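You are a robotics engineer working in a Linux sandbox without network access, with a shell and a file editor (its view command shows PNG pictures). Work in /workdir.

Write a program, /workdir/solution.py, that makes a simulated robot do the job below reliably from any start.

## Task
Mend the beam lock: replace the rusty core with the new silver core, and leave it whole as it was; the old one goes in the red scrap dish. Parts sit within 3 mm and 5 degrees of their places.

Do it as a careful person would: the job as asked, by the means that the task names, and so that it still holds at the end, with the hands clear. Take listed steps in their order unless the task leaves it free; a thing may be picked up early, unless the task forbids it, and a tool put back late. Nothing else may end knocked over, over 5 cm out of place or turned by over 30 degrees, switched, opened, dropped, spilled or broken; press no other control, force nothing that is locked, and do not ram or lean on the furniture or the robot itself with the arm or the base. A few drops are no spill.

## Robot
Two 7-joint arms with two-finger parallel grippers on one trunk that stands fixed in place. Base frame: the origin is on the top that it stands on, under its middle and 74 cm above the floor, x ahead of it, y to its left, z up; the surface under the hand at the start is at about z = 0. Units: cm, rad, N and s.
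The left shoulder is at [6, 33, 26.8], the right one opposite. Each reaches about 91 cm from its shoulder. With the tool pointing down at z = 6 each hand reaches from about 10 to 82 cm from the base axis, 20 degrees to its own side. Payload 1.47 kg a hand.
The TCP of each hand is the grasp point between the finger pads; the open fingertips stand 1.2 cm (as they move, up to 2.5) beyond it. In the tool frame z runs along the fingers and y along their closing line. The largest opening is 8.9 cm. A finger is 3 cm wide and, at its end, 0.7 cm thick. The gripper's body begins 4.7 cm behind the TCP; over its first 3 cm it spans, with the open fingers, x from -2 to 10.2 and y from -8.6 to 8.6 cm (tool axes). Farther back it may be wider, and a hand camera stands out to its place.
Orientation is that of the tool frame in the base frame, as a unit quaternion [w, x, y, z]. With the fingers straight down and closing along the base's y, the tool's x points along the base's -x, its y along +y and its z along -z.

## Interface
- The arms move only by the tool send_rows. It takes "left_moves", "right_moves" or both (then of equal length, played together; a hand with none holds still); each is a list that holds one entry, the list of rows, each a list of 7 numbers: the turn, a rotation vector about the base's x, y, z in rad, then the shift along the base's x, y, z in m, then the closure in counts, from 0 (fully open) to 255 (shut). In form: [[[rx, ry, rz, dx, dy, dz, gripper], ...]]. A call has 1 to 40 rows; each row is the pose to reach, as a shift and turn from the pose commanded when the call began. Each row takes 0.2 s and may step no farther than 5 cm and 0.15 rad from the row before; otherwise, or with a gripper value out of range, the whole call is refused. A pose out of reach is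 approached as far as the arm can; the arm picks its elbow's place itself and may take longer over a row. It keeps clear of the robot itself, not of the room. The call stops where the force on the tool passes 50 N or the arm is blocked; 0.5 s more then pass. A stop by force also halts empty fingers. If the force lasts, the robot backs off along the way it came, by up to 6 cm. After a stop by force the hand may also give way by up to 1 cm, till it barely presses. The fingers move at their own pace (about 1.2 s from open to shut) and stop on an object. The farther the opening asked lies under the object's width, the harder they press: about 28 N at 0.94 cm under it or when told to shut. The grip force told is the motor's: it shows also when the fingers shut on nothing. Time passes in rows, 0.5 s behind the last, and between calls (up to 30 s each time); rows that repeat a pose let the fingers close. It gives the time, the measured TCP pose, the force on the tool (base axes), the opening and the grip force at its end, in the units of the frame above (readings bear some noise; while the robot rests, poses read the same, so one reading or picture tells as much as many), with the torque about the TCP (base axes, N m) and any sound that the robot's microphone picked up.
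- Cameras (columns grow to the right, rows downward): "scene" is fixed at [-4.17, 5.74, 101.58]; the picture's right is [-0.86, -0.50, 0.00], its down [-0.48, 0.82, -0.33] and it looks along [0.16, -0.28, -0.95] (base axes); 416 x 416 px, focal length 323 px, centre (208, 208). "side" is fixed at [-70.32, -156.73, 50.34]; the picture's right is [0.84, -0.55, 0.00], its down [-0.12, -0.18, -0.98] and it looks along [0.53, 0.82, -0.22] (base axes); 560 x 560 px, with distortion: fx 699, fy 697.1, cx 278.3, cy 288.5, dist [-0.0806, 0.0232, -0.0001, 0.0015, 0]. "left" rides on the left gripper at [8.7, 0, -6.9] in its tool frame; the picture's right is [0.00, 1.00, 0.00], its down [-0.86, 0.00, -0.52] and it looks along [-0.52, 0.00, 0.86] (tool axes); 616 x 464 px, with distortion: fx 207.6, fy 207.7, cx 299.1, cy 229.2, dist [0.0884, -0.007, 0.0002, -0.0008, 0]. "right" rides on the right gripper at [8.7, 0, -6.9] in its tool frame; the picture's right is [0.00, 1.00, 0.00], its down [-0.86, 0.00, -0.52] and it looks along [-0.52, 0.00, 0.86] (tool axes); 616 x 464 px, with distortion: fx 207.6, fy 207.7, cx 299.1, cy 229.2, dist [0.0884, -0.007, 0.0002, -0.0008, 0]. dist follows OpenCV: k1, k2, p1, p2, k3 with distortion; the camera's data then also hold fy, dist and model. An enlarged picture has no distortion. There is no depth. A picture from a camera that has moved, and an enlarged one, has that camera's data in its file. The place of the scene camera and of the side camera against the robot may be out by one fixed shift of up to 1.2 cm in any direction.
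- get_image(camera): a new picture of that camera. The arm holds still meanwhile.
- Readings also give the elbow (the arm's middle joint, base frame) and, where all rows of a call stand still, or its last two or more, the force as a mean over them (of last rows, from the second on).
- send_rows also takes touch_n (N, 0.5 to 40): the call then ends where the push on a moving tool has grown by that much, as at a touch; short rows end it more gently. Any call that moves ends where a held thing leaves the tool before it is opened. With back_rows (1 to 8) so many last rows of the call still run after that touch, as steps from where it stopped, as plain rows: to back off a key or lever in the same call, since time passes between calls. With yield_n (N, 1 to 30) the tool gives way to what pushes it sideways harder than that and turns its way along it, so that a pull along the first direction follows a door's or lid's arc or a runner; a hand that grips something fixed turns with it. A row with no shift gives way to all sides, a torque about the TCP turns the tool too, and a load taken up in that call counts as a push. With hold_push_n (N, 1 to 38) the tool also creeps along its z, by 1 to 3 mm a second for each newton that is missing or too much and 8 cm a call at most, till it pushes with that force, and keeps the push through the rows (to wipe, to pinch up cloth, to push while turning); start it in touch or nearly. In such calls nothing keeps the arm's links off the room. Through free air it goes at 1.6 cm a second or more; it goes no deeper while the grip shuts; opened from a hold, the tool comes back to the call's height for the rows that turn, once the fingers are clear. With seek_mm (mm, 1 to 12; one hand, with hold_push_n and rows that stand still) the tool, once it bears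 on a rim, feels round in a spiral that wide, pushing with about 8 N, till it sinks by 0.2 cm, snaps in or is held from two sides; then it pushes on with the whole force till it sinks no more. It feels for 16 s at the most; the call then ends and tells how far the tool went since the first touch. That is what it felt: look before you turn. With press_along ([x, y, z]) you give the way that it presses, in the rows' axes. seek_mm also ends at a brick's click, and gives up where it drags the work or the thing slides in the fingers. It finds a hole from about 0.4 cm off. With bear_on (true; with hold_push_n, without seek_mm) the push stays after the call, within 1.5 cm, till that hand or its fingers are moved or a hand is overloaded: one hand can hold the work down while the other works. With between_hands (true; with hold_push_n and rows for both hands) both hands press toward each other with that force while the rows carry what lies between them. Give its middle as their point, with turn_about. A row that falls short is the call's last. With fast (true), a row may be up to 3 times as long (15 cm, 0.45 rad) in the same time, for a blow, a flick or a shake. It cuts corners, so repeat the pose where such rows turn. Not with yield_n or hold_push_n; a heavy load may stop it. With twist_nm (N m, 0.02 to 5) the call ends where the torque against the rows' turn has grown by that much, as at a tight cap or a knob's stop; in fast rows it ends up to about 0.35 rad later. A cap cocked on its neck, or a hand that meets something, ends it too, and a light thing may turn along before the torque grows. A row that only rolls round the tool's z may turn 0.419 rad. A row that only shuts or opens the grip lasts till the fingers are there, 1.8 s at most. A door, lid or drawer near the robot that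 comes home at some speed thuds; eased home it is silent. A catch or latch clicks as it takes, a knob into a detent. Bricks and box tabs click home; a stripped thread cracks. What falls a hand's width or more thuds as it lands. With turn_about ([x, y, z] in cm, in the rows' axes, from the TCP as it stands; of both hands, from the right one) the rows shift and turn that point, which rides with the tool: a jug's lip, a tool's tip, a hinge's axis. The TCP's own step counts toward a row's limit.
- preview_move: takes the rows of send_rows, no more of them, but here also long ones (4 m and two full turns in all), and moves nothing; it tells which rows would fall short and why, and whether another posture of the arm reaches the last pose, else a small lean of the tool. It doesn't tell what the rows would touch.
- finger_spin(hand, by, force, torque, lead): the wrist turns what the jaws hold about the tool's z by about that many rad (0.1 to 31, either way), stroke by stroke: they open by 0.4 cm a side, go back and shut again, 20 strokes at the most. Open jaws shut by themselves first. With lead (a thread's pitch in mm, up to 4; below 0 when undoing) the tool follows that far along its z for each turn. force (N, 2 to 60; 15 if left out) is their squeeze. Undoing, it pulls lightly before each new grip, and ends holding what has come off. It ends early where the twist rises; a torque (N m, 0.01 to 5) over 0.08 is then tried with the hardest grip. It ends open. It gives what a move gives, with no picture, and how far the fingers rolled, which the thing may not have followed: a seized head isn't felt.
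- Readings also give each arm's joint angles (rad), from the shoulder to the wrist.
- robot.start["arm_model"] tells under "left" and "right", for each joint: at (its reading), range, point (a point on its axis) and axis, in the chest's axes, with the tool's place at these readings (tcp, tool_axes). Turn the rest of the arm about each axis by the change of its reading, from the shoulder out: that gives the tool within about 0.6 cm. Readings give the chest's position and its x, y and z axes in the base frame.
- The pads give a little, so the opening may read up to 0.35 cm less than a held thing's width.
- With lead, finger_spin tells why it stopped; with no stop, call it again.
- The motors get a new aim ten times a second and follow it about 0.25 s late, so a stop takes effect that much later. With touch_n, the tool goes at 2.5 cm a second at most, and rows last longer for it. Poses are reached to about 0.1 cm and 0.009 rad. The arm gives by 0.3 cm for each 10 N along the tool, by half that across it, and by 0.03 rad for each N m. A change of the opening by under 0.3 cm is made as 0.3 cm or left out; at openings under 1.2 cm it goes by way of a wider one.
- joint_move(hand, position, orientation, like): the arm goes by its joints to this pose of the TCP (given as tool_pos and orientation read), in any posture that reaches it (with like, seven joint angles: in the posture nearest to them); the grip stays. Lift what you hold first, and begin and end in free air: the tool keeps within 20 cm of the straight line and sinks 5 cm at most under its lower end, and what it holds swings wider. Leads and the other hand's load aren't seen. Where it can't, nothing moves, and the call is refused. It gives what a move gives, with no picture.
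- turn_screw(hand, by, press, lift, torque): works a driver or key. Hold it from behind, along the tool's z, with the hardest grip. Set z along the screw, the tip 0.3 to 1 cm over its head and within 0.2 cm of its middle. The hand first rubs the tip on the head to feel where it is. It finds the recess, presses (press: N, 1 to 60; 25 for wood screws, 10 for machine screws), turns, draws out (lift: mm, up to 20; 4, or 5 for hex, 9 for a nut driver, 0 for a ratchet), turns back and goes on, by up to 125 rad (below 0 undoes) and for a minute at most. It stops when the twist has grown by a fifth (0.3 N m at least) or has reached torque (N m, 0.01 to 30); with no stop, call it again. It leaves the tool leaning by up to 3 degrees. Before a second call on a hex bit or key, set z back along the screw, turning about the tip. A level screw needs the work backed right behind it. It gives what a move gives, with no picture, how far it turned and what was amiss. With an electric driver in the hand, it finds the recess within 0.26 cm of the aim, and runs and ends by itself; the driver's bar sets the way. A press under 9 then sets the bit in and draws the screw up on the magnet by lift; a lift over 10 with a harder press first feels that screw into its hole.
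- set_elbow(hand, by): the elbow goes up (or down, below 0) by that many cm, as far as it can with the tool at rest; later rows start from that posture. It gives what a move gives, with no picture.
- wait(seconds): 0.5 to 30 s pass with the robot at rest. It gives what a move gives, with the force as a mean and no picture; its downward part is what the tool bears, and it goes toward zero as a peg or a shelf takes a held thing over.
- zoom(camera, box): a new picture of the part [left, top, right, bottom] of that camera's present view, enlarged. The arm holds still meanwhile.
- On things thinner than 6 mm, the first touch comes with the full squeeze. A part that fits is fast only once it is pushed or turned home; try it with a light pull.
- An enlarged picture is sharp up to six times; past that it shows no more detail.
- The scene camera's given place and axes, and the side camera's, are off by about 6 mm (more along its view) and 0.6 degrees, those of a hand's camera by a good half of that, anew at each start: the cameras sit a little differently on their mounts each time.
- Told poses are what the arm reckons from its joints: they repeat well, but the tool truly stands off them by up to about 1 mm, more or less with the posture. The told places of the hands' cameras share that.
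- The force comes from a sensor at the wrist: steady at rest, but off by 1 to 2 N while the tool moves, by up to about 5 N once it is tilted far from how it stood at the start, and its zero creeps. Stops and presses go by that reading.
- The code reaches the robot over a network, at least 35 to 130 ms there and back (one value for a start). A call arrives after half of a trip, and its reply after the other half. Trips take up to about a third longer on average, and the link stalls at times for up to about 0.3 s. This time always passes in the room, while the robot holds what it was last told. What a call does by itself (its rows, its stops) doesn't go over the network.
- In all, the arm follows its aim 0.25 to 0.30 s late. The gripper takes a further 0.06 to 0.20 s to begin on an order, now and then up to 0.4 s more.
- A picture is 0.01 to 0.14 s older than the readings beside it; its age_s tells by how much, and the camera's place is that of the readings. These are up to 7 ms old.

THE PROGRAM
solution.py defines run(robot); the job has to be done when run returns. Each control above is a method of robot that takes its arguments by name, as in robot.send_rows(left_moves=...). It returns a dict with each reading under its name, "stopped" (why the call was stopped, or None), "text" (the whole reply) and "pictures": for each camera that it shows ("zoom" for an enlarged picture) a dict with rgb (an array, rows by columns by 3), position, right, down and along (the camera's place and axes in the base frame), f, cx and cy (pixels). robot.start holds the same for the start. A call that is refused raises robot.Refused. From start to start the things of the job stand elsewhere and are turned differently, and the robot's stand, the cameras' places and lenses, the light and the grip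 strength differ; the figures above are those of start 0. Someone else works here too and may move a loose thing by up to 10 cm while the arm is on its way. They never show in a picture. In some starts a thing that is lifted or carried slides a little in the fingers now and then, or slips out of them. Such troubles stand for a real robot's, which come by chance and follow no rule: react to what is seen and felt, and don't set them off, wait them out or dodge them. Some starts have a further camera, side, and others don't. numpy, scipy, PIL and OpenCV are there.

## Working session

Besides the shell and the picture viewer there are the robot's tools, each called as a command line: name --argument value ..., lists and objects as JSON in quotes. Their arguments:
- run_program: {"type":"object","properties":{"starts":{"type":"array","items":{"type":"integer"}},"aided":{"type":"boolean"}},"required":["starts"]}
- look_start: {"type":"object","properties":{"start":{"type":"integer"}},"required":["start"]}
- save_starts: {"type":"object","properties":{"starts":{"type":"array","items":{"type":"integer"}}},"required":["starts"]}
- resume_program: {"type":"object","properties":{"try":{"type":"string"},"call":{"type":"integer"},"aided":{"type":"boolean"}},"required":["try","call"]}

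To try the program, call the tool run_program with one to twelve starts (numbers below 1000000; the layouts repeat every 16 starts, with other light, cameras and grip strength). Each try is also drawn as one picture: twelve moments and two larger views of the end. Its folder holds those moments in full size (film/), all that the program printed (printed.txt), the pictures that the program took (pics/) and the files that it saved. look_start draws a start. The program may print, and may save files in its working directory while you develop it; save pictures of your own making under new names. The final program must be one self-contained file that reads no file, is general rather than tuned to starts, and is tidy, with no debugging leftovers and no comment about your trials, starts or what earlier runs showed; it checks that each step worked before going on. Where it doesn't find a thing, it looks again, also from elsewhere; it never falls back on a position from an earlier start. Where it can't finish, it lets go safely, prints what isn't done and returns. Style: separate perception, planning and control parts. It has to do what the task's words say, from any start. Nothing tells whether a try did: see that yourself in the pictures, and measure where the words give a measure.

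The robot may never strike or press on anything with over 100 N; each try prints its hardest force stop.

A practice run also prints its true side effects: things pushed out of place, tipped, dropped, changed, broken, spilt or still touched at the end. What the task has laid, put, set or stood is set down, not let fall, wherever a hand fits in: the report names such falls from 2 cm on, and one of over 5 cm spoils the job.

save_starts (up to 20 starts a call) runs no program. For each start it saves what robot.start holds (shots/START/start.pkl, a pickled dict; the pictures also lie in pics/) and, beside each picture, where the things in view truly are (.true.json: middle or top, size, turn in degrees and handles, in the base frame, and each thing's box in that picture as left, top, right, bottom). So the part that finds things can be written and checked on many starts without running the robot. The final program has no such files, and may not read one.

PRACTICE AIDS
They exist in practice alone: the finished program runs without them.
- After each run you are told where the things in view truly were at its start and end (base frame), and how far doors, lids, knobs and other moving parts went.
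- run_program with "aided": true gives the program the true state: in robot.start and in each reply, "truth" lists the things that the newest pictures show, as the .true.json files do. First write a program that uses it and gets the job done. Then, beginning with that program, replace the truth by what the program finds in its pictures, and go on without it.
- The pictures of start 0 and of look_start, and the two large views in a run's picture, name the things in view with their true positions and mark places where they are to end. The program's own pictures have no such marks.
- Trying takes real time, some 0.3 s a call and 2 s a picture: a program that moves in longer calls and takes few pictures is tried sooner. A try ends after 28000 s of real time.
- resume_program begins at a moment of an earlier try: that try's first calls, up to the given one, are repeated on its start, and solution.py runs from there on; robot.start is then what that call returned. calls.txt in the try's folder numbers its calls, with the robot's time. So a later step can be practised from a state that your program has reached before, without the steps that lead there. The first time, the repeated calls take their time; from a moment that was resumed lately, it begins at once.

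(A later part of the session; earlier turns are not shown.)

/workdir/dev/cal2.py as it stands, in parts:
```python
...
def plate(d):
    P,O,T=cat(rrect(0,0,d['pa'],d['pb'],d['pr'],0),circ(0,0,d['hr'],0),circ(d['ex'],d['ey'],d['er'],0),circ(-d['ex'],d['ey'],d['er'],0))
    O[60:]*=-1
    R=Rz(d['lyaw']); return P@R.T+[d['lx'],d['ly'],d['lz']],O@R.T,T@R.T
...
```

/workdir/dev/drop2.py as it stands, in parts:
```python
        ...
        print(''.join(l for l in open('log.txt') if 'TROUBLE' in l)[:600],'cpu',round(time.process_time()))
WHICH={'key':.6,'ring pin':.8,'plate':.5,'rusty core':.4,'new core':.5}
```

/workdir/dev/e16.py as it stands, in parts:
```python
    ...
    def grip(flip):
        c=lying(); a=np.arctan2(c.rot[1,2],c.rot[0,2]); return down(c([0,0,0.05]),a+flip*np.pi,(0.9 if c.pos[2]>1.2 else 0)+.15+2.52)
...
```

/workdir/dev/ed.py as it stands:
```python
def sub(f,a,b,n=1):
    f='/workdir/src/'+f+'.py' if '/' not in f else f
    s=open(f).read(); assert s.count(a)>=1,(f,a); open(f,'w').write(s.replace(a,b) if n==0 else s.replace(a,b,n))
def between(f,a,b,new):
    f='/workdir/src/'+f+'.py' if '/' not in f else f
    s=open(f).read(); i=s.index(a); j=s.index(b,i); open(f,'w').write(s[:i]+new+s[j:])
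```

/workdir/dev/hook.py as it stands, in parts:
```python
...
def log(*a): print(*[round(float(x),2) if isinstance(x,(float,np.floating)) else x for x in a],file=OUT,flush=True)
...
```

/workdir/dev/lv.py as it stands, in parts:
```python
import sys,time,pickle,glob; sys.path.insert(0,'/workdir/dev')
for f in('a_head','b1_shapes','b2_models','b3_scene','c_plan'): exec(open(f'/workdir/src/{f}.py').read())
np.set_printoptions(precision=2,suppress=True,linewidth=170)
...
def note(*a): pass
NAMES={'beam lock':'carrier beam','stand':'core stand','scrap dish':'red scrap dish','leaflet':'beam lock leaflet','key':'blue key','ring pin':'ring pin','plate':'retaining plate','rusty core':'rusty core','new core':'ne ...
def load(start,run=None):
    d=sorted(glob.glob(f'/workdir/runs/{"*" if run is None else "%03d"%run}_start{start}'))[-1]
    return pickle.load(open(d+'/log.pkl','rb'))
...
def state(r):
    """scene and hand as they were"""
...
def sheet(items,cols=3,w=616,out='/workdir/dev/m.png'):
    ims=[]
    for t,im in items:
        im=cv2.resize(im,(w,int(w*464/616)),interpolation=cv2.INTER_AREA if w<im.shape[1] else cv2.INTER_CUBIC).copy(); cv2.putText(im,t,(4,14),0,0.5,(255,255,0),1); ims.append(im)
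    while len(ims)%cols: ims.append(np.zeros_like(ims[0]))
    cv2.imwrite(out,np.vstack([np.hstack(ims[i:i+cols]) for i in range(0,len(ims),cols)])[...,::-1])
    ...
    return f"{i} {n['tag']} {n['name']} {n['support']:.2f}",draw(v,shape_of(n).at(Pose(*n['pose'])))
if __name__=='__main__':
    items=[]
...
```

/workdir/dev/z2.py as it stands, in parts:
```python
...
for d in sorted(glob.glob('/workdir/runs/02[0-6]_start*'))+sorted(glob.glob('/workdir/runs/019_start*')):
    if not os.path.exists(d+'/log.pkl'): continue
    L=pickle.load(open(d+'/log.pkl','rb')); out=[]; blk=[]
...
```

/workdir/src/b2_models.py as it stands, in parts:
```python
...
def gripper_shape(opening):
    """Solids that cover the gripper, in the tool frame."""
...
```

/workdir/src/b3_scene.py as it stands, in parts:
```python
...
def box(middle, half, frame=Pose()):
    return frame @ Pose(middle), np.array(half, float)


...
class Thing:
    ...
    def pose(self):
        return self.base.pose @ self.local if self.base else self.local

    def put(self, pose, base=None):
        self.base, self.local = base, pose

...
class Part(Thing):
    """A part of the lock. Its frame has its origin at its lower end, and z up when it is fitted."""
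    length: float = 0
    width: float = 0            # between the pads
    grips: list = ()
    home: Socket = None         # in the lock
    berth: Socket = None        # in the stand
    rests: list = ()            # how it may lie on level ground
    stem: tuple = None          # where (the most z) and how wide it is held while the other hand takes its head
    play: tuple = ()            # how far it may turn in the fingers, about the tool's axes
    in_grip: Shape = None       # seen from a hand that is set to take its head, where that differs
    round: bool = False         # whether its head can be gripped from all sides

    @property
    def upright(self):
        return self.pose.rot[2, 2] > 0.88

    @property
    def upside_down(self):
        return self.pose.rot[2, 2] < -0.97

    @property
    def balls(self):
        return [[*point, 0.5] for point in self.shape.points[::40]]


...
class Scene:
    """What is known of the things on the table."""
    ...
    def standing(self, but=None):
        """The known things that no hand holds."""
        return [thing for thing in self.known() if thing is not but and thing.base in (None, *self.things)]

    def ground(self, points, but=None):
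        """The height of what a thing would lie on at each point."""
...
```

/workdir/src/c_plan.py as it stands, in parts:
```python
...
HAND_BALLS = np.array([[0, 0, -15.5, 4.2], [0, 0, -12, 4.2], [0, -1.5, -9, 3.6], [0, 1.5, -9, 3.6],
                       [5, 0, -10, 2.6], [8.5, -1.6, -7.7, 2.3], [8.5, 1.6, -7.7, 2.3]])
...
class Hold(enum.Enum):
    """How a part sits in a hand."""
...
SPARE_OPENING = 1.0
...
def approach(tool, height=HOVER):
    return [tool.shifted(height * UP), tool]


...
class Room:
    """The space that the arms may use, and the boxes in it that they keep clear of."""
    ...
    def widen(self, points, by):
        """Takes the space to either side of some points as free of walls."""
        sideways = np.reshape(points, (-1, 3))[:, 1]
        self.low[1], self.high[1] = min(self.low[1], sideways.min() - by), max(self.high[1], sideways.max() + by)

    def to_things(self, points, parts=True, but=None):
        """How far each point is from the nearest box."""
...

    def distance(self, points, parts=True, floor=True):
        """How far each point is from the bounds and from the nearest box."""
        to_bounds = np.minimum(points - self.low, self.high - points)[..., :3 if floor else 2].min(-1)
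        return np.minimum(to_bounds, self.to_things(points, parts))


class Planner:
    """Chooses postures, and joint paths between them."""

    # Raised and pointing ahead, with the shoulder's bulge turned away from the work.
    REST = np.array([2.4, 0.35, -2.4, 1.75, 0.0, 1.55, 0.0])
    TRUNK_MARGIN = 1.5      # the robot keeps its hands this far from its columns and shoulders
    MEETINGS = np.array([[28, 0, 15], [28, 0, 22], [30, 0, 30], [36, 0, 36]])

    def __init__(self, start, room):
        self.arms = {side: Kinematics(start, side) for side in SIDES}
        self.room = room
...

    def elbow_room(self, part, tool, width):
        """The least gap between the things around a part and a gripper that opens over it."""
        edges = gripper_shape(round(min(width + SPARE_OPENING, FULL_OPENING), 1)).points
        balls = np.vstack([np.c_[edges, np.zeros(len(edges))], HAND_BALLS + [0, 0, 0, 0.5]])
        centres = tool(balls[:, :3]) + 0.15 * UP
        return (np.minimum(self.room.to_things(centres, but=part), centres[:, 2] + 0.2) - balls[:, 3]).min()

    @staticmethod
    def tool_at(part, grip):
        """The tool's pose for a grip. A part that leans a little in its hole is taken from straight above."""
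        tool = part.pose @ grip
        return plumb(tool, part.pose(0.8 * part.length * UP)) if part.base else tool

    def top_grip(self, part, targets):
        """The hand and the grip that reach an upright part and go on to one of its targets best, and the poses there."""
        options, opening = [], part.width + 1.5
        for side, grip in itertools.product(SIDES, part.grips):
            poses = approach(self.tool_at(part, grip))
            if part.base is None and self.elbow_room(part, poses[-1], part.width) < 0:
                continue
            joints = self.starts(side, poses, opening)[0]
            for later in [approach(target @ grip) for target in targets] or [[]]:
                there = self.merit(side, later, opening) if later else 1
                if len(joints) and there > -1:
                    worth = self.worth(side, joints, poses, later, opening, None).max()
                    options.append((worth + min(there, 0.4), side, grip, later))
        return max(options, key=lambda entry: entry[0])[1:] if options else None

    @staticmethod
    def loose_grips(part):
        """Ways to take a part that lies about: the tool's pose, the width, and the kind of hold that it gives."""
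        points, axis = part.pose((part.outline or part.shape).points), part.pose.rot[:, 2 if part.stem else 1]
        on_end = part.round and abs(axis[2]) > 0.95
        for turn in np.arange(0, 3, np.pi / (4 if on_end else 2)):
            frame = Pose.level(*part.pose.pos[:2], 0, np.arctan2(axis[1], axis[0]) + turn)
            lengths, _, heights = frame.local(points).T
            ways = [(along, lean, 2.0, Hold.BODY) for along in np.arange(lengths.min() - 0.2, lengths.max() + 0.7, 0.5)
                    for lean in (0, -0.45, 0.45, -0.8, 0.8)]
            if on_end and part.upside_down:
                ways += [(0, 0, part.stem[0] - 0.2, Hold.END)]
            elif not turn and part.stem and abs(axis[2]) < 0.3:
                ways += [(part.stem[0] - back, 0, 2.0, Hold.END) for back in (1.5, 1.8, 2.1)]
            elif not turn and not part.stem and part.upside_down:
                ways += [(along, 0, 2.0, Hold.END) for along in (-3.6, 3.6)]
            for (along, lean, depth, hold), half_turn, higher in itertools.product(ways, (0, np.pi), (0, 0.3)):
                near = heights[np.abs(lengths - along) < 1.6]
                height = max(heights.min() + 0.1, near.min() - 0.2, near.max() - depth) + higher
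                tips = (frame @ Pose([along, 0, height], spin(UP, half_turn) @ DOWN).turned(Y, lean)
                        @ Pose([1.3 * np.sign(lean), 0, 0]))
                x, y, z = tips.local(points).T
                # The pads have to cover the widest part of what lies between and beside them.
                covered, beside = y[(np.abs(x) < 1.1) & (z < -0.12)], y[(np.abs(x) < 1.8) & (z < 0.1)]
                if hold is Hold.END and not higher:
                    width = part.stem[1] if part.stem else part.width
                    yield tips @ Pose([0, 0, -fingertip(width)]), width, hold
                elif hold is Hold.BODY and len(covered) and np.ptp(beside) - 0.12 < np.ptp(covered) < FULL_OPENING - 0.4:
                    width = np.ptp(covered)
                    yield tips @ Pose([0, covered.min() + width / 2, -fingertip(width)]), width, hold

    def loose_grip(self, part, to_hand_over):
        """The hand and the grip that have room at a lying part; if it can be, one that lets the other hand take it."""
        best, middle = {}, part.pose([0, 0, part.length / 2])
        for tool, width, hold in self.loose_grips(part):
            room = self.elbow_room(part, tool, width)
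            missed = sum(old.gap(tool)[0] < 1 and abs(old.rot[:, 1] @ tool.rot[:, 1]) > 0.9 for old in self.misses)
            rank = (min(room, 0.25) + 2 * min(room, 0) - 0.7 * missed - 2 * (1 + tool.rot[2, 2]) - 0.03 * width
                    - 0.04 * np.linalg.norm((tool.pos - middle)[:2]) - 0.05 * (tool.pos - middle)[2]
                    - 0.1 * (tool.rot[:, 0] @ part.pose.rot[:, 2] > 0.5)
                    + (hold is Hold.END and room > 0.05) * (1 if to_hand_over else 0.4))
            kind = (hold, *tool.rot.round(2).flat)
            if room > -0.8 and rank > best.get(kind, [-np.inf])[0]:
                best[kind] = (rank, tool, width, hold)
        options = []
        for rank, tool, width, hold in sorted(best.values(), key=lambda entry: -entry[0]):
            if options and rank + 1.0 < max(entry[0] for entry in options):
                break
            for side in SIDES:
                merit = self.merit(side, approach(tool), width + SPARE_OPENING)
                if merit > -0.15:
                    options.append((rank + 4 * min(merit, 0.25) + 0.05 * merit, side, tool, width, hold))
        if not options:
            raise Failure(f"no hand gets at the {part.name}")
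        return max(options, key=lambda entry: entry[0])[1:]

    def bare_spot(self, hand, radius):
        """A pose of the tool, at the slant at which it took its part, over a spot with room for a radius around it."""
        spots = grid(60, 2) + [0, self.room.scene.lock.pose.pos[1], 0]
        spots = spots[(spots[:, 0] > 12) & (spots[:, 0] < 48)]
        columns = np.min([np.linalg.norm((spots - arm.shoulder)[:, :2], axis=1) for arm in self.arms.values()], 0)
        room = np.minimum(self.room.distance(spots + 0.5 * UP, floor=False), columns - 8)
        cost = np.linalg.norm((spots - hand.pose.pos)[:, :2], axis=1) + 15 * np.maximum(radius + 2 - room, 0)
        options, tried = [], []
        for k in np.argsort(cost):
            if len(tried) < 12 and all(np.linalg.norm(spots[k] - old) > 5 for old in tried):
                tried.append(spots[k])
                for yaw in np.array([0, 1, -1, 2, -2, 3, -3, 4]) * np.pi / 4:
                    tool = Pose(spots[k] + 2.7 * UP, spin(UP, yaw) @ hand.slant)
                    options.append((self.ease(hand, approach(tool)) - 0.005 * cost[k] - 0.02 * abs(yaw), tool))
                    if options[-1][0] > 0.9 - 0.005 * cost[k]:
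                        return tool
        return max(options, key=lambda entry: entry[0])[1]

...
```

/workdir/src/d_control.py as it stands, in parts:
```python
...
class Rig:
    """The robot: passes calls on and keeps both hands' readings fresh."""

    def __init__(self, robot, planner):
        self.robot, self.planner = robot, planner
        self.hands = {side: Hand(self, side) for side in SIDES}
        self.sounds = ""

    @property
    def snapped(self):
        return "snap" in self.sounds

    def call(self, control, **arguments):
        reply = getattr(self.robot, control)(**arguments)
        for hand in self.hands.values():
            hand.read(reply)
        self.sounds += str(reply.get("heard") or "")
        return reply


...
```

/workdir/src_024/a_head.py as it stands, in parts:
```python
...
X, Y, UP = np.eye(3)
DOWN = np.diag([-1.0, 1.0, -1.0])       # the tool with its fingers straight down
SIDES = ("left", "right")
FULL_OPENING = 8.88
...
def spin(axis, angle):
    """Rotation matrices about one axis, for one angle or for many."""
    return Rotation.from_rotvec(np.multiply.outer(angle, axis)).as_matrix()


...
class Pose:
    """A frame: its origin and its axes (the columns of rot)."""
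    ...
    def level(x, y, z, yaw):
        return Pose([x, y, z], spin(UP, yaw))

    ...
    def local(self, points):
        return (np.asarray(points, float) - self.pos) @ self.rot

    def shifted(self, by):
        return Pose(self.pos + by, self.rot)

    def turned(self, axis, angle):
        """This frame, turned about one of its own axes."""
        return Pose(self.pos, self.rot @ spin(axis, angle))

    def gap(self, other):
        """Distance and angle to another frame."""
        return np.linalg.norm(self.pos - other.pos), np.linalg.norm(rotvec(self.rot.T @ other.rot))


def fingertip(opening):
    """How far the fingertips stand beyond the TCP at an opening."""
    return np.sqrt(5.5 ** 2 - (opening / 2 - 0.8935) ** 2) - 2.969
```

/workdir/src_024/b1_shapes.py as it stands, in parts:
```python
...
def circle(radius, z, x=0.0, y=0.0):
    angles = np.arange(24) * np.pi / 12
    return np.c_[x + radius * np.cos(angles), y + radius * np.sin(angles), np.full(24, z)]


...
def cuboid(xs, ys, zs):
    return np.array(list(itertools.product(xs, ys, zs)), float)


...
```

```bash
cd /workdir/dev; cp -r ../src ../src_031; python - <<'E'
from ed import *
between('c_plan','    def elbow_room(self','    @staticmethod\n    def tool_at','''    def elbow_room(self, part, tool, opening):
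        """The least gap between the things around a part and a gripper at it."""
        edges = gripper_shape(round(min(opening, FULL_OPENING), 1)).points
        balls = np.vstack([np.c_[edges, np.zeros(len(edges))], HAND_BALLS + [0, 0, 0, 0.5]])
        centres = tool(balls[:, :3]) + 0.15 * UP
        return (np.minimum(self.room.to_things(centres, but=part), centres[:, 2] + 0.2) - balls[:, 3]).min()

    def openness(self, points, but=None):
        """How far each point is from the things, from the walls and from where the arms' columns hinder the hands."""
        columns = np.min([np.linalg.norm((points - arm.shoulder)[:, :2], axis=1) for arm in self.arms.values()], 0)
        return np.min([self.room.to_things(points, but=but), self.room.to_bounds(points)[:, :2].min(1), columns - 8], 0)

    def missed(self, tool):
        """How often the fingers have failed at about this pose."""
        return sum(old.gap(tool)[0] < 1 and abs(old.rot[:, 1] @ tool.rot[:, 1]) > 0.9 for old in self.misses)

    def best_in_reach(self, options):
        """Of some options (rank, poses, opening, ...), the best that an arm reaches: (rank, side, poses, opening, ...)."""
        best = (-np.inf,)
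        for rank, poses, opening, *more in sorted(options, key=lambda option: -option[0]):
            if rank < best[0]:
                break
            for side in SIDES:
                merit = self.merit(side, poses, opening)
                lowered = rank + 4 * min(merit - 0.25, 0) + 0.05 * (merit - 1)
                if merit > -0.15 and lowered > best[0]:
                    best = (lowered, side, poses, opening, *more)
        return best

''')
sub('c_plan','self.elbow_room(part, poses[-1], part.width) < 0','self.elbow_room(part, poses[-1], part.width + SPARE_OPENING) < 0')
between('c_plan','    @staticmethod\n    def loose_grips','    def bare_spot','''    @staticmethod
    def loose_grips(part):
        """Ways to take a part that lies about: the tool's pose, the width, the kind of hold and the risk of a miss.

        Fingers that close askew turn the part until it lies along them."""
        points, axis = part.pose((part.outline or part.shape).points), part.pose.rot[:, 2 if part.stem else 1]
        on_end = part.round and abs(axis[2]) > 0.95
        for turn in np.arange(8) * np.pi / 8:
            frame = Pose.level(*part.pose.pos[:2], 0, np.arctan2(axis[1], axis[0]) + turn)
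            lengths, _, heights = frame.local(points).T
            middle, askew = frame.local(part.middle)[0], bool(turn and not on_end)
            if askew:
                ways = [(middle + off, 0, 2.0, Hold.BODY) for off in (0, -0.4, 0.4, -0.8, 0.8)]
            else:
                ways = [(along, lean, 2.0, Hold.BODY) for along in np.arange(lengths.min() - 0.2, lengths.max() + 0.7, 0.5)
                        for lean in (0, -0.45, 0.45, -0.8, 0.8)]
            if on_end and part.upside_down:
                ways += [(0, 0, part.stem[0] - 0.2, Hold.END)]
            elif not turn and part.stem and abs(axis[2]) < 0.3:
                ways += [(part.stem[0] - back, 0, 2.0, Hold.END) for back in (1.5, 1.8, 2.1)]
            elif not turn and not part.stem and part.upside_down:
                ways += [(along, 0, 2.0, Hold.END) for along in (-3.6, 3.6)]
            for (along, lean, depth, hold), half_turn, higher in itertools.product(ways, (0, np.pi), (0, 0.3)):
                near = heights[np.abs(lengths - along) < 1.6]
                height = max(heights.min() + 0.1, near.min() - 0.2, near.max() - depth) + higher
                tips = (frame @ Pose([along, 0, height], spin(UP, half_turn) @ DOWN).turned(Y, lean)
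                        @ Pose([1.3 * np.sign(lean), 0, 0]))
                x, y, z = tips.local(points).T
                covered, beside = y[(np.abs(x) < 1.0) & (z < -0.2)], y[(np.abs(x) < 1.8) & (z < 0.1)]
                risk = 0.9 * abs(lean) + 0.2 * higher + (0.3 + 0.3 * abs(along - middle)) * askew + 0.04 * abs(along - middle)
                if hold is Hold.END and not higher:
                    width = part.stem[1] if part.stem else part.width
                    yield tips @ Pose([0, 0, -fingertip(width)]), width, hold, risk
                elif hold is Hold.BODY and len(covered) and np.ptp(beside) < FULL_OPENING - 0.4:
                    width = np.ptp(beside)      # a square grip has to have the widest part between its pads
                    if askew or np.ptp(covered) > width - 0.12:
                        yield tips @ Pose([0, beside.min() + width / 2, -fingertip(width)]), width, hold, risk

    def loose_grip(self, part, to_hand_over):
        """The best way to take a lying part; if it can be, one that lets the other hand take it over.

        Gives its rank (about 0 for a plain grip), the side, the poses, the opening and the kind of hold."""
        best = {}
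        for tool, width, hold, risk in self.loose_grips(part):
            opening = width + SPARE_OPENING
            room = self.elbow_room(part, tool, opening)
            rank = (min(room - 0.25, 0) + 2 * min(room, 0) - risk - 0.7 * self.missed(tool) - 0.02 * width
                    - 0.1 * (tool.rot[:, 0] @ part.pose.rot[:, 2] > 0.5)
                    + (hold is Hold.END and room > 0.05) * (1 if to_hand_over else 0.4))
            kind = (hold, *tool.rot.round(2).flat)
            if room > -0.8 and rank > best.get(kind, [-np.inf])[0]:
                best[kind] = (rank, approach(tool), opening, hold)
        return self.best_in_reach(best.values())

    def shove(self, part):
        """The best way for shut fingers to push a part to where it has more room, in the form of a loose grip."""
        points, middle = part.pose((part.outline or part.shape).points[::5]), part.middle
        lowest, options = points[:, 2].min(), []
        ring = np.vstack([circle(radius, lowest + 0.5, *middle[:2]) for radius in (2, 3.5)])
        for heading, length in itertools.product(np.arange(24) * np.pi / 12, (2.5, 5)):
            frame = Pose.level(*middle[:2], lowest, heading)
            shift = length * frame.rot[:, 0]
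            gain = np.subtract(*(np.clip(self.openness(ring + by, part), -0.4, 0.4).mean() for by in (shift, 0)))
            in_the_way = self.room.to_things(points + np.outer(np.arange(1, 6) / 5, shift)[:, None], but=part).min()
            if gain < 0.02 or in_the_way < -0.35 or self.room.scene.ground((middle + shift)[None], part)[0] < lowest - 1.3:
                continue
            back, some = frame.local(points)[:, 0].min() - 0.3, []
            for quarters, aside, height in itertools.product(range(4), (0, -0.6, 0.6), (0.1, 0.5 * (middle[2] - lowest))):
                broadside = quarters % 2
                tool = frame @ Pose([back - (0.8 if broadside else 1.7), aside, height + fingertip(0)],
                                    spin(UP, quarters * np.pi / 2) @ DOWN)
                poses = approach(tool) + [tool.shifted(shift + 0.3 * frame.rot[:, 0])]
                room = min(self.elbow_room(part, tool.shifted(share * shift), 0) for share in (0, 0.5, 1))
                some.append((min(room - 0.25, 0) + 2 * min(room, 0) + 2 * gain + in_the_way + 0.1 * broadside
                             - 0.3 * abs(aside) - 0.7 * self.missed(tool) - 0.7, poses, 0))
            options += sorted(some, key=lambda option: -option[0])[:2]
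        return self.best_in_reach(options)

''')
between('c_plan','        columns = np.min([np.linalg.norm((spots - arm','        cost = np.linalg','''        room = self.openness(spots + 0.5 * UP)
''')
between('c_plan','    def distance(self, points, parts','\n\nclass Planner','''    def to_bounds(self, points):
        """How far each point is from the bounds, along each axis."""
        return np.minimum(points - self.low, self.high - points)

    def distance(self, points, parts):
        """How far each point is from the bounds and from the nearest box."""
        return np.minimum(self.to_bounds(points).min(-1), self.to_things(points, parts))
''')
sub('b3_scene','''    @property
    def upright(self):''','''    @property
    def middle(self):
        return self.pose([0, 0, self.length / 2])

    @property
    def upright(self):''')
sub('b3_scene','''    round: bool = False         # whether its head can be gripped from all sides
''','''    round: bool = False         # whether its head can be gripped from all sides
    fallen: bool = False        # whether it lies where it fell, and not where it was set down
''')
E
cat > lay.py <<'E'
from lv import *
import json
def layout(s):
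    T={}
    for f in glob.glob(f'/workdir/shots/{s}/pics/*.true.json'):
        d=json.load(open(f))
        for t in (d if isinstance(d,list) else d.get('things',d)): T[t['name']]=t
    sc=Scene(); start=pickle.load(open(f'/workdir/shots/{s}/start.pkl','rb'))
    for th in (sc.lock,sc.stand,sc.dish,sc.leaflet):
        t=T.get(NAMES[th.name])
        if t is None: print('missing',s,th.name); t=dict(centre=[100,0,0],yaw=0)
        p=Pose.level(*t['centre'][:2],0,np.radians(t['yaw']))
        th.put(p@Pose([0,-9.65,0]) if th is sc.leaflet else p)
    room=Room(sc); room.widen(sc.lock.pose.pos,60)
    return sc,Planner(start,room),T
def lie(part,x,y,head,z=0,rest=0):
    p=Pose.level(0,0,z,head)@part.rests[rest]; part.put(p); part.put(p.shifted((np.array([x,y,0])-part.middle)*[1,1,0]))
def show(P,part,g):
    if g[0]==-np.inf: return 'NONE'
    tool=g[2][1]
    return f"{g[0]:.2f} {g[1]} {g[4].name if len(g)>4 else 'shove '+str(g[2][2].pos-tool.pos)} open {g[3]:.1f} lean {np.arccos(-tool.rot[2,2].clip(-1,1)):.2f} skew {np.degrees(np.arcsin(abs(tool.rot[:,1]@part.pose.rot[:,2]).clip(0,1))):.0f} off {(tool.pos-part.middle)[:2]} room {P.elbow_room(part,tool,g[3]):.2f}"
if __name__=='__main__':
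  for s in range(16):
    sc,P,T=layout(s); t=T.get('new silver core')
    if not t: print(s,'no core'); continue
    for part,sock in ((sc.key,sc.key.berth),(sc.pin,sc.pin.berth)): part.put(sock.seats[0],sc.stand)
    sc.plate.put(None); sc.old_core.put(None)
    for d in (-90,90):
        lie(sc.new_core,*t['centre'][:2],np.radians(t['yaw']+d),0.9*(t['centre'][2]>1.3)); t0=time.time()
        print(s,t['centre'],t['tilt'],show(P,sc.new_core,P.loose_grip(sc.new_core,True)),round(time.time()-t0,1))
E
python lay.py
```

```text
0 [19.4, 15.7, 0.9] 81 -0.06 right BODY open 2.9 lean 0.00 skew 0 off [0.42 0.5 ] room 0.46 0.3
0 [19.4, 15.7, 0.9] 81 0.91 right END open 2.2 lean 0.00 skew 0 off [0.98 1.17] room 0.62 0.3
missing 1 scrap dish
1 [25.8, 54.3, 0.9] 80 0.91 left END open 2.2 lean 0.00 skew 0 off [0.34 1.49] room 0.62 0.3
1 [25.8, 54.3, 0.9] 80 -0.06 left BODY open 2.9 lean 0.00 skew 0 off [0.15 0.63] room 0.44 0.3
2 [19.9, 16.1, 0.8] 81 0.89 left END open 2.2 lean 0.00 skew 0 off [-0.57  1.42] room 0.62 0.3
2 [19.9, 16.1, 0.8] 81 -0.06 right BODY open 2.9 lean 0.00 skew 0 off [-0.24  0.6 ] room 0.36 0.3
3 [26.5, 28.1, 0.9] 81 0.91 left END open 2.2 lean 0.00 skew 0 off [1.52 0.19] room 0.62 0.3
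3 [26.5, 28.1, 0.9] 81 0.89 right END open 2.2 lean 0.00 skew 0 off [-1.52 -0.19] room 0.62 0.3
missing 4 scrap dish
4 [24.5, 26.8, 1.8] 80 0.91 right END open 2.2 lean 0.00 skew 0 off [0.4  1.48] room 0.42 0.3
4 [24.5, 26.8, 1.8] 80 -0.09 left BODY open 2.9 lean 0.00 skew 0 off [0.3  1.11] room 0.45 0.3
5 [24.1, 49.7, 0.8] 81 -0.81 left BODY open 2.9 lean 0.00 skew 0 off [ 0.03 -0.15] room -0.15 0.3
5 [24.1, 49.7, 0.8] 81 -0.81 left BODY open 2.9 lean 0.00 skew 0 off [-0.03  0.15] room -0.15 0.3
6 [28.3, 28.3, 0.8] 81 -0.53 right END open 2.2 lean 0.00 skew 0 off [1.4  1.61] room -0.05 0.3
6 [28.3, 28.3, 0.8] 81 -0.64 left BODY open 2.9 lean 0.45 skew 0 off [1.36 1.57] room 0.14 0.3
7 [19.4, 20.5, 1.8] 80 0.91 right END open 2.2 lean 0.00 skew 0 off [0.47 1.45] room 0.42 0.3
7 [19.4, 20.5, 1.8] 80 -0.04 right BODY open 2.9 lean 0.00 skew 0 off [0.05 0.14] room 0.42 0.3
8 [26.2, 21.5, 0.9] 80 -0.12 left BODY open 2.9 lean 0.00 skew 0 off [1.28 1.04] room 0.24 0.3
8 [26.2, 21.5, 0.9] 80 0.91 right END open 2.2 lean 0.00 skew 0 off [1.19 0.96] room 0.42 0.3
9 [18.1, 36.3, 0.9] 81 0.88 left END open 2.2 lean 0.00 skew 0 off [ 1.52 -0.11] room 0.62 0.3
9 [18.1, 36.3, 0.9] 81 -0.59 left BODY open 2.9 lean 0.00 skew 0 off [ 0.15 -0.01] room 0.65 0.6
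missing 10 scrap dish
10 [18.6, 56.1, 0.8] 81 -0.76 left BODY open 4.3 lean 0.00 skew 81 off [-0.12  0.79] room 0.13 0.3
10 [18.6, 56.1, 0.8] 81 -0.76 left BODY open 4.3 lean 0.00 skew 81 off [-0.16  0.78] room 0.13 0.3
11 [24.2, 8.0, 1.8] 80 0.91 right END open 2.2 lean 0.00 skew 0 off [1.52 0.11] room 0.26 0.3
11 [24.2, 8.0, 1.8] 80 -0.36 left BODY open 4.0 lean 0.00 skew 44 off [ 0.06 -0.05] room 0.31 0.3
12 [26.1, 8.6, 0.9] 80 0.91 left END open 2.2 lean 0.00 skew 0 off [1.52 0.16] room 0.62 0.3
12 [26.1, 8.6, 0.9] 80 -0.04 left BODY open 2.9 lean 0.00 skew 0 off [0.15 0.02] room 0.34 0.3
13 [21.8, 56.3, 0.9] 81 -0.56 left BODY open 2.9 lean 0.45 skew 0 off [1.94 0.74] room 0.22 0.3
13 [21.8, 56.3, 0.9] 81 0.83 left END open 2.2 lean 0.00 skew 0 off [1.99 0.76] room 0.19 0.3
missing 14 stand
14 [21.1, 35.0, 0.8] 81 0.90 left END open 2.2 lean 0.00 skew 0 off [ 1.51 -0.21] room 0.62 0.3
14 [21.1, 35.0, 0.8] 81 0.78 left END open 2.2 lean 0.00 skew 0 off [-1.51  0.21] room 0.62 0.3
15 [19.2, 43.4, 1.8] 80 0.90 left END open 2.2 lean 0.00 skew 0 off [0.81 1.3 ] room 0.42 0.3
15 [19.2, 43.4, 1.8] 80 -0.16 left BODY open 2.9 lean 0.00 skew 0 off [0.08 0.13] room 0.45 0.3
```

```bash
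cd /workdir/dev; cat >> lay.py <<'E'
E
cat > lay2.py <<'E'
from lay import *
def logged(s):
    d=sorted(glob.glob(f'/workdir/runs/*_start{160+s}'))[-1]; L=pickle.load(open(d+'/log.pkl','rb'))
    sc,hand,by=state(L[-1])
    ns=[n for r in L for n in r['notes'] if n['name']=='new core' and n['pose']]
    sc.new_core.put(Pose(*max(ns,key=lambda n:n['support'])['pose']))
    room=Room(sc); room.widen(sc.lock.pose.pos,60)
    for part in (sc.key,sc.pin): part.put(part.berth.seats[0],sc.stand)
    sc.plate.put(None); sc.old_core.put(None)
    return sc,Planner(pickle.load(open(f'/workdir/shots/{s}/start.pkl','rb')),room)
def plot(sc,part,tools,title,half=9):
    im=np.full((464,616,3),255,np.uint8); k=232/half; c=part.middle
    px=lambda p:np.c_[308-(p[:,1]-c[1])*k,232-(p[:,0]-c[0])*k].astype(np.int32)
    for t in sc.standing(part):
        for f,h in t.boxes:
            cv2.polylines(im,[cv2.convexHull(px((t.pose@f)(cuboid(*[(-a,a) for a in h]))))],True,(120,120,120))
    for y in (-33,33): cv2.circle(im,tuple(map(int,px(np.array([[6,y,0]]))[0])),int(5.2*k),(0,0,0))
    for p in px(part.pose(part.shape.points)): cv2.circle(im,tuple(map(int,p)),1,(0,150,0))
    for (tool,o),col in zip(tools,[(255,0,0),(0,0,255),(200,0,200),(0,150,150)]):
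        for s in (-1,1): cv2.polylines(im,[cv2.convexHull(px(tool(cuboid((-1.55,1.7),(s*o/2,s*(o/2+.8)),(fingertip(o)-.15,fingertip(o)-.5)))))],True,col)
    cv2.putText(im,title[:60],(4,450),0,0.55,(0,0,0),1); return '',im
if __name__=='__main__':
  items=[]
  for s in range(16):
    sc,P=logged(s); g=P.loose_grip(sc.new_core,True); print(s,sc.new_core.middle,show(P,sc.new_core,g))
    if g[0]<0.5:
        t0=time.time(); h=P.shove(sc.new_core); print('   ',show(P,sc.new_core,h),round(time.time()-t0,1))
        items.append(plot(sc,sc.new_core,[(g[2][1],g[3])]+([(h[2][1],0),(h[2][2],0)] if len(h)>1 else []),f'{s} '+show(P,sc.new_core,g)))
  sheet(items,3,420)
E
python lay2.py
```

```text
Traceback (most recent call last):
  File "/workdir/dev/lay2.py", line 25, in <module>
    sc,P=logged(s); g=P.loose_grip(sc.new_core,True); print(s,sc.new_core.middle,show(P,sc.new_core,g))
         ~~~~~~^^^
  File "/workdir/dev/lay2.py", line 6, in logged
    sc.new_core.put(Pose(*max(ns,key=lambda n:n['support'])['pose']))
                          ~~~^^^^^^^^^^^^^^^^^^^^^^^^^^^^^^
ValueError: max() iterable argument is empty
```

View /workdir/dev/m.png

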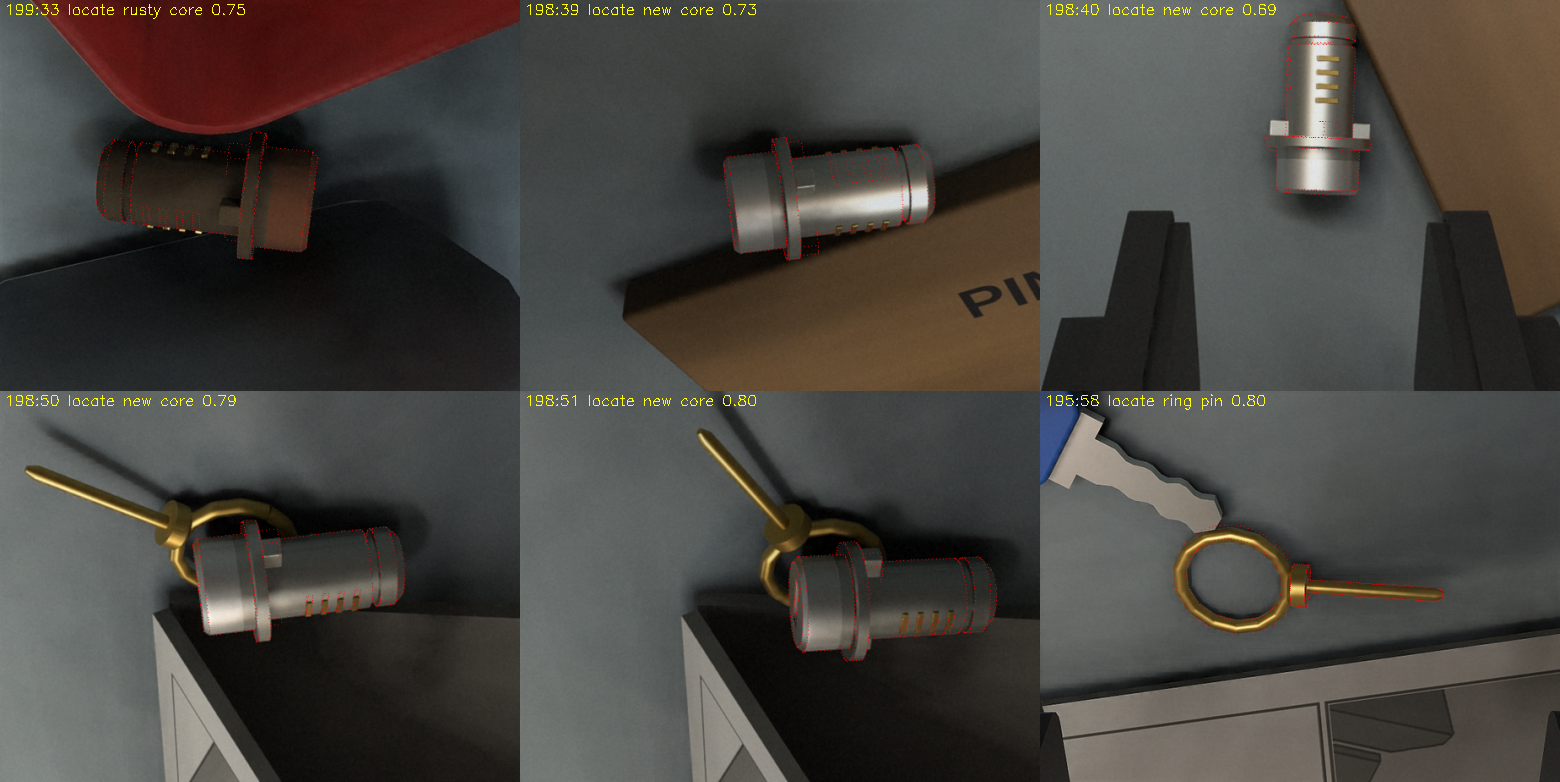

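```bash
cd /workdir/dev; python - <<'E'
from ed import *
between('/workdir/dev/lay2.py',"    d=sorted(glob","    room=Room","""    for d in sorted(glob.glob('/workdir/runs/0[2-9]*_start*'))[::-1]+sorted(glob.glob('/workdir/runs/01*_start*'))[::-1]:
        if int(d.split('start')[1])%16!=s: continue
        try:
            L=pickle.load(open(d+'/log.pkl','rb')); i,r=next((i,r) for i,r in enumerate(L) if 'new core' in r['scene'])
        except (StopIteration,FileNotFoundError,KeyError):
            ns=[n for n in L[-1].get('notes',[]) if n['name']=='new core' and n['pose']] if L else []
            if not ns: continue
            sc,hand,by=state(L[-1]); sc.new_core.put(Pose(*max(ns,key=lambda n:n['support'])['pose'])); break
        sc,hand,by=state(r); break
    else: raise Exception(s)
""")
E
python lay2.py
```

```text
0 [19.31 15.6   0.86] -0.04 right BODY open 2.9 lean 0.00 skew 0 off [0.07 0.13] room 0.28
    0.63 left shove [1.37 5.12 0.  ] open 0.0 lean 0.00 skew 74 off [-0.71 -2.67] room -0.16 2.1
1 [25.78 54.19  0.88] 0.91 left END open 2.2 lean 0.00 skew 0 off [ 1.49 -0.35] room 0.37Traceback (most recent call last):
  File "/workdir/dev/lay2.py", line 6, in logged
    L=pickle.load(open(d+'/log.pkl','rb')); i,r=next((i,r) for i,r in enumerate(L) if 'new core' in r['scene'])
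                  ~~~~^^^^^^^^^^^^^^^^^^^
FileNotFoundError: [Errno 2] No such file or directory: '/workdir/runs/029_start194/log.pkl'

During handling of the above exception, another exception occurred:

Traceback (most recent call last):
  File "/workdir/dev/lay2.py", line 31, in <module>
    sc,P=logged(s); g=P.loose_grip(sc.new_core,True); print(s,sc.new_core.middle,show(P,sc.new_core,g))
         ~~~~~~^^^
  File "/workdir/dev/lay2.py", line 8, in logged
    ns=[n for n in L[-1].get('notes',[]) if n['name']=='new core' and n['pose']] if L else []
                                                                                    ^
UnboundLocalError: cannot access local variable 'L' where it is not associated with a value
```

```bash
cd /workdir/dev; python - <<'E'
from ed import *
sub('/workdir/dev/lay2.py',"        if int(d.split('start')[1])%16!=s: continue","        if int(d.split('start')[1])%16!=s or not glob.glob(d+'/log.pkl'): continue")
sub('c_plan','+ 2 * gain + in_the_way + 0.1 * broadside','+ gain + min(in_the_way, 0) + 0.1 * broadside')
E
python lay2.py
```

```text
0 [19.31 15.6   0.86] -0.04 right BODY open 2.9 lean 0.00 skew 0 off [0.07 0.13] room 0.28
    -0.53 right shove [-5.12  1.37  0.  ] open 0.0 lean 0.00 skew 13 off [ 2.11 -0.57] room 0.62 2.0
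1 [25.78 54.19  0.88] 0.91 left END open 2.2 lean 0.00 skew 0 off [ 1.49 -0.35] room 0.37
2 [19.83 16.11  0.88] 0.89 left END open 2.2 lean 0.00 skew 0 off [-0.63  1.4 ] room 0.63
3 [26.56 28.14  0.87] 0.89 right END open 2.2 lean 0.00 skew 0 off [-1.51 -0.22] room 0.63
4 [24.49 26.88  1.65] 0.71 left END open 2.2 lean 0.00 skew 0 off [ 2.06 -0.54] room 0.08
5 [24.05 49.67  0.87] -0.79 left BODY open 2.9 lean 0.00 skew 0 off [ 0.03 -0.15] room -0.14
    -0.82 left shove [ 0.  -5.3  0. ] open 0.0 lean 0.00 skew 10 off [0.6  3.66] room 0.38 2.0
6 [28.29 28.3   0.75] -0.64 left BODY open 4.4 lean 0.00 skew 66 off [ 0.79 -0.15] room 0.36
    -0.77 left shove [ 0.  -5.3  0. ] open 0.0 lean 0.00 skew 36 off [0.6  3.69] room 0.38 1.9
7 [19.34 20.48  1.83] 0.91 right END open 2.2 lean 0.00 skew 0 off [ 1.45 -0.47] room 0.49
8 [26.14 21.53  0.87] -0.64 right BODY open 4.4 lean 0.00 skew 66 off [0.78 0.18] room 0.31
    -0.51 right shove [-1.37  5.12  0.  ] open 0.0 lean 0.00 skew 24 off [ 0.97 -3.61] room 0.51 2.0
9 [18.09 36.16  0.87] 0.88 right END open 2.2 lean 0.00 skew 0 off [1.52 0.14] room 0.62Traceback (most recent call last):
  File "/workdir/dev/lay2.py", line 31, in <module>
    sc,P=logged(s); g=P.loose_grip(sc.new_core,True); print(s,sc.new_core.middle,show(P,sc.new_core,g))
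         ~~~~~~^^^
  File "/workdir/dev/lay2.py", line 12, in logged
    else: raise Exception(s)
          ^^^^^^^^^^^^^^^^^^
Exception: 10
```

```bash
cd /workdir/dev; python - <<'E'
from ed import *
sub('/workdir/dev/lay2.py',"    else: raise Exception(s)","""    else:
        sc,P,T=layout(s); t=T['new silver core']; print('(truth)',end=''); lie(sc.new_core,*t['centre'][:2],np.radians(t['yaw']+90),0.9*(t['centre'][2]>1.3))""")
E
python lay2.py | tail -n +15
```

```text
missing 10 scrap dish
(truth)10 [18.6  56.1   0.86] -0.76 left BODY open 4.3 lean 0.00 skew 81 off [-0.16  0.78] room 0.13
    -0.79 left shove [-5.3  0.   0. ] open 0.0 lean 0.00 skew 10 off [3.66 0.6 ] room 0.20 1.9
(truth)11 [24.2   8.    1.76] -0.36 left BODY open 4.0 lean 0.00 skew 44 off [ 0.06 -0.05] room 0.31
    -0.55 left shove [ 4.59 -2.65  0.  ] open 0.0 lean 0.00 skew 55 off [-2.31  1.33] room 0.42 1.7
(truth)12 [26.1   8.6   0.86] -0.04 left BODY open 2.9 lean 0.00 skew 0 off [0.15 0.02] room 0.34
    -0.53 left shove [2.65 4.59 0.  ] open 0.0 lean 0.00 skew 35 off [-1.22 -2.11] room 0.26 2.1
13 [21.83 56.32  0.87] -0.56 left BODY open 2.9 lean 0.45 skew 0 off [1.94 0.74] room 0.22
    -0.57 left shove [ 5.12 -1.37  0.  ] open 0.0 lean 0.00 skew 35 off [-3.42  0.92] room 0.83 1.9
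missing 14 stand
(truth)14 [21.1  35.    0.86] 0.78 left END open 2.2 lean 0.00 skew 0 off [-1.51  0.21] room 0.62
15 [19.32 43.28  1.76] 0.90 left END open 2.2 lean 0.00 skew 0 off [ 1.29 -0.82] room 0.44
```

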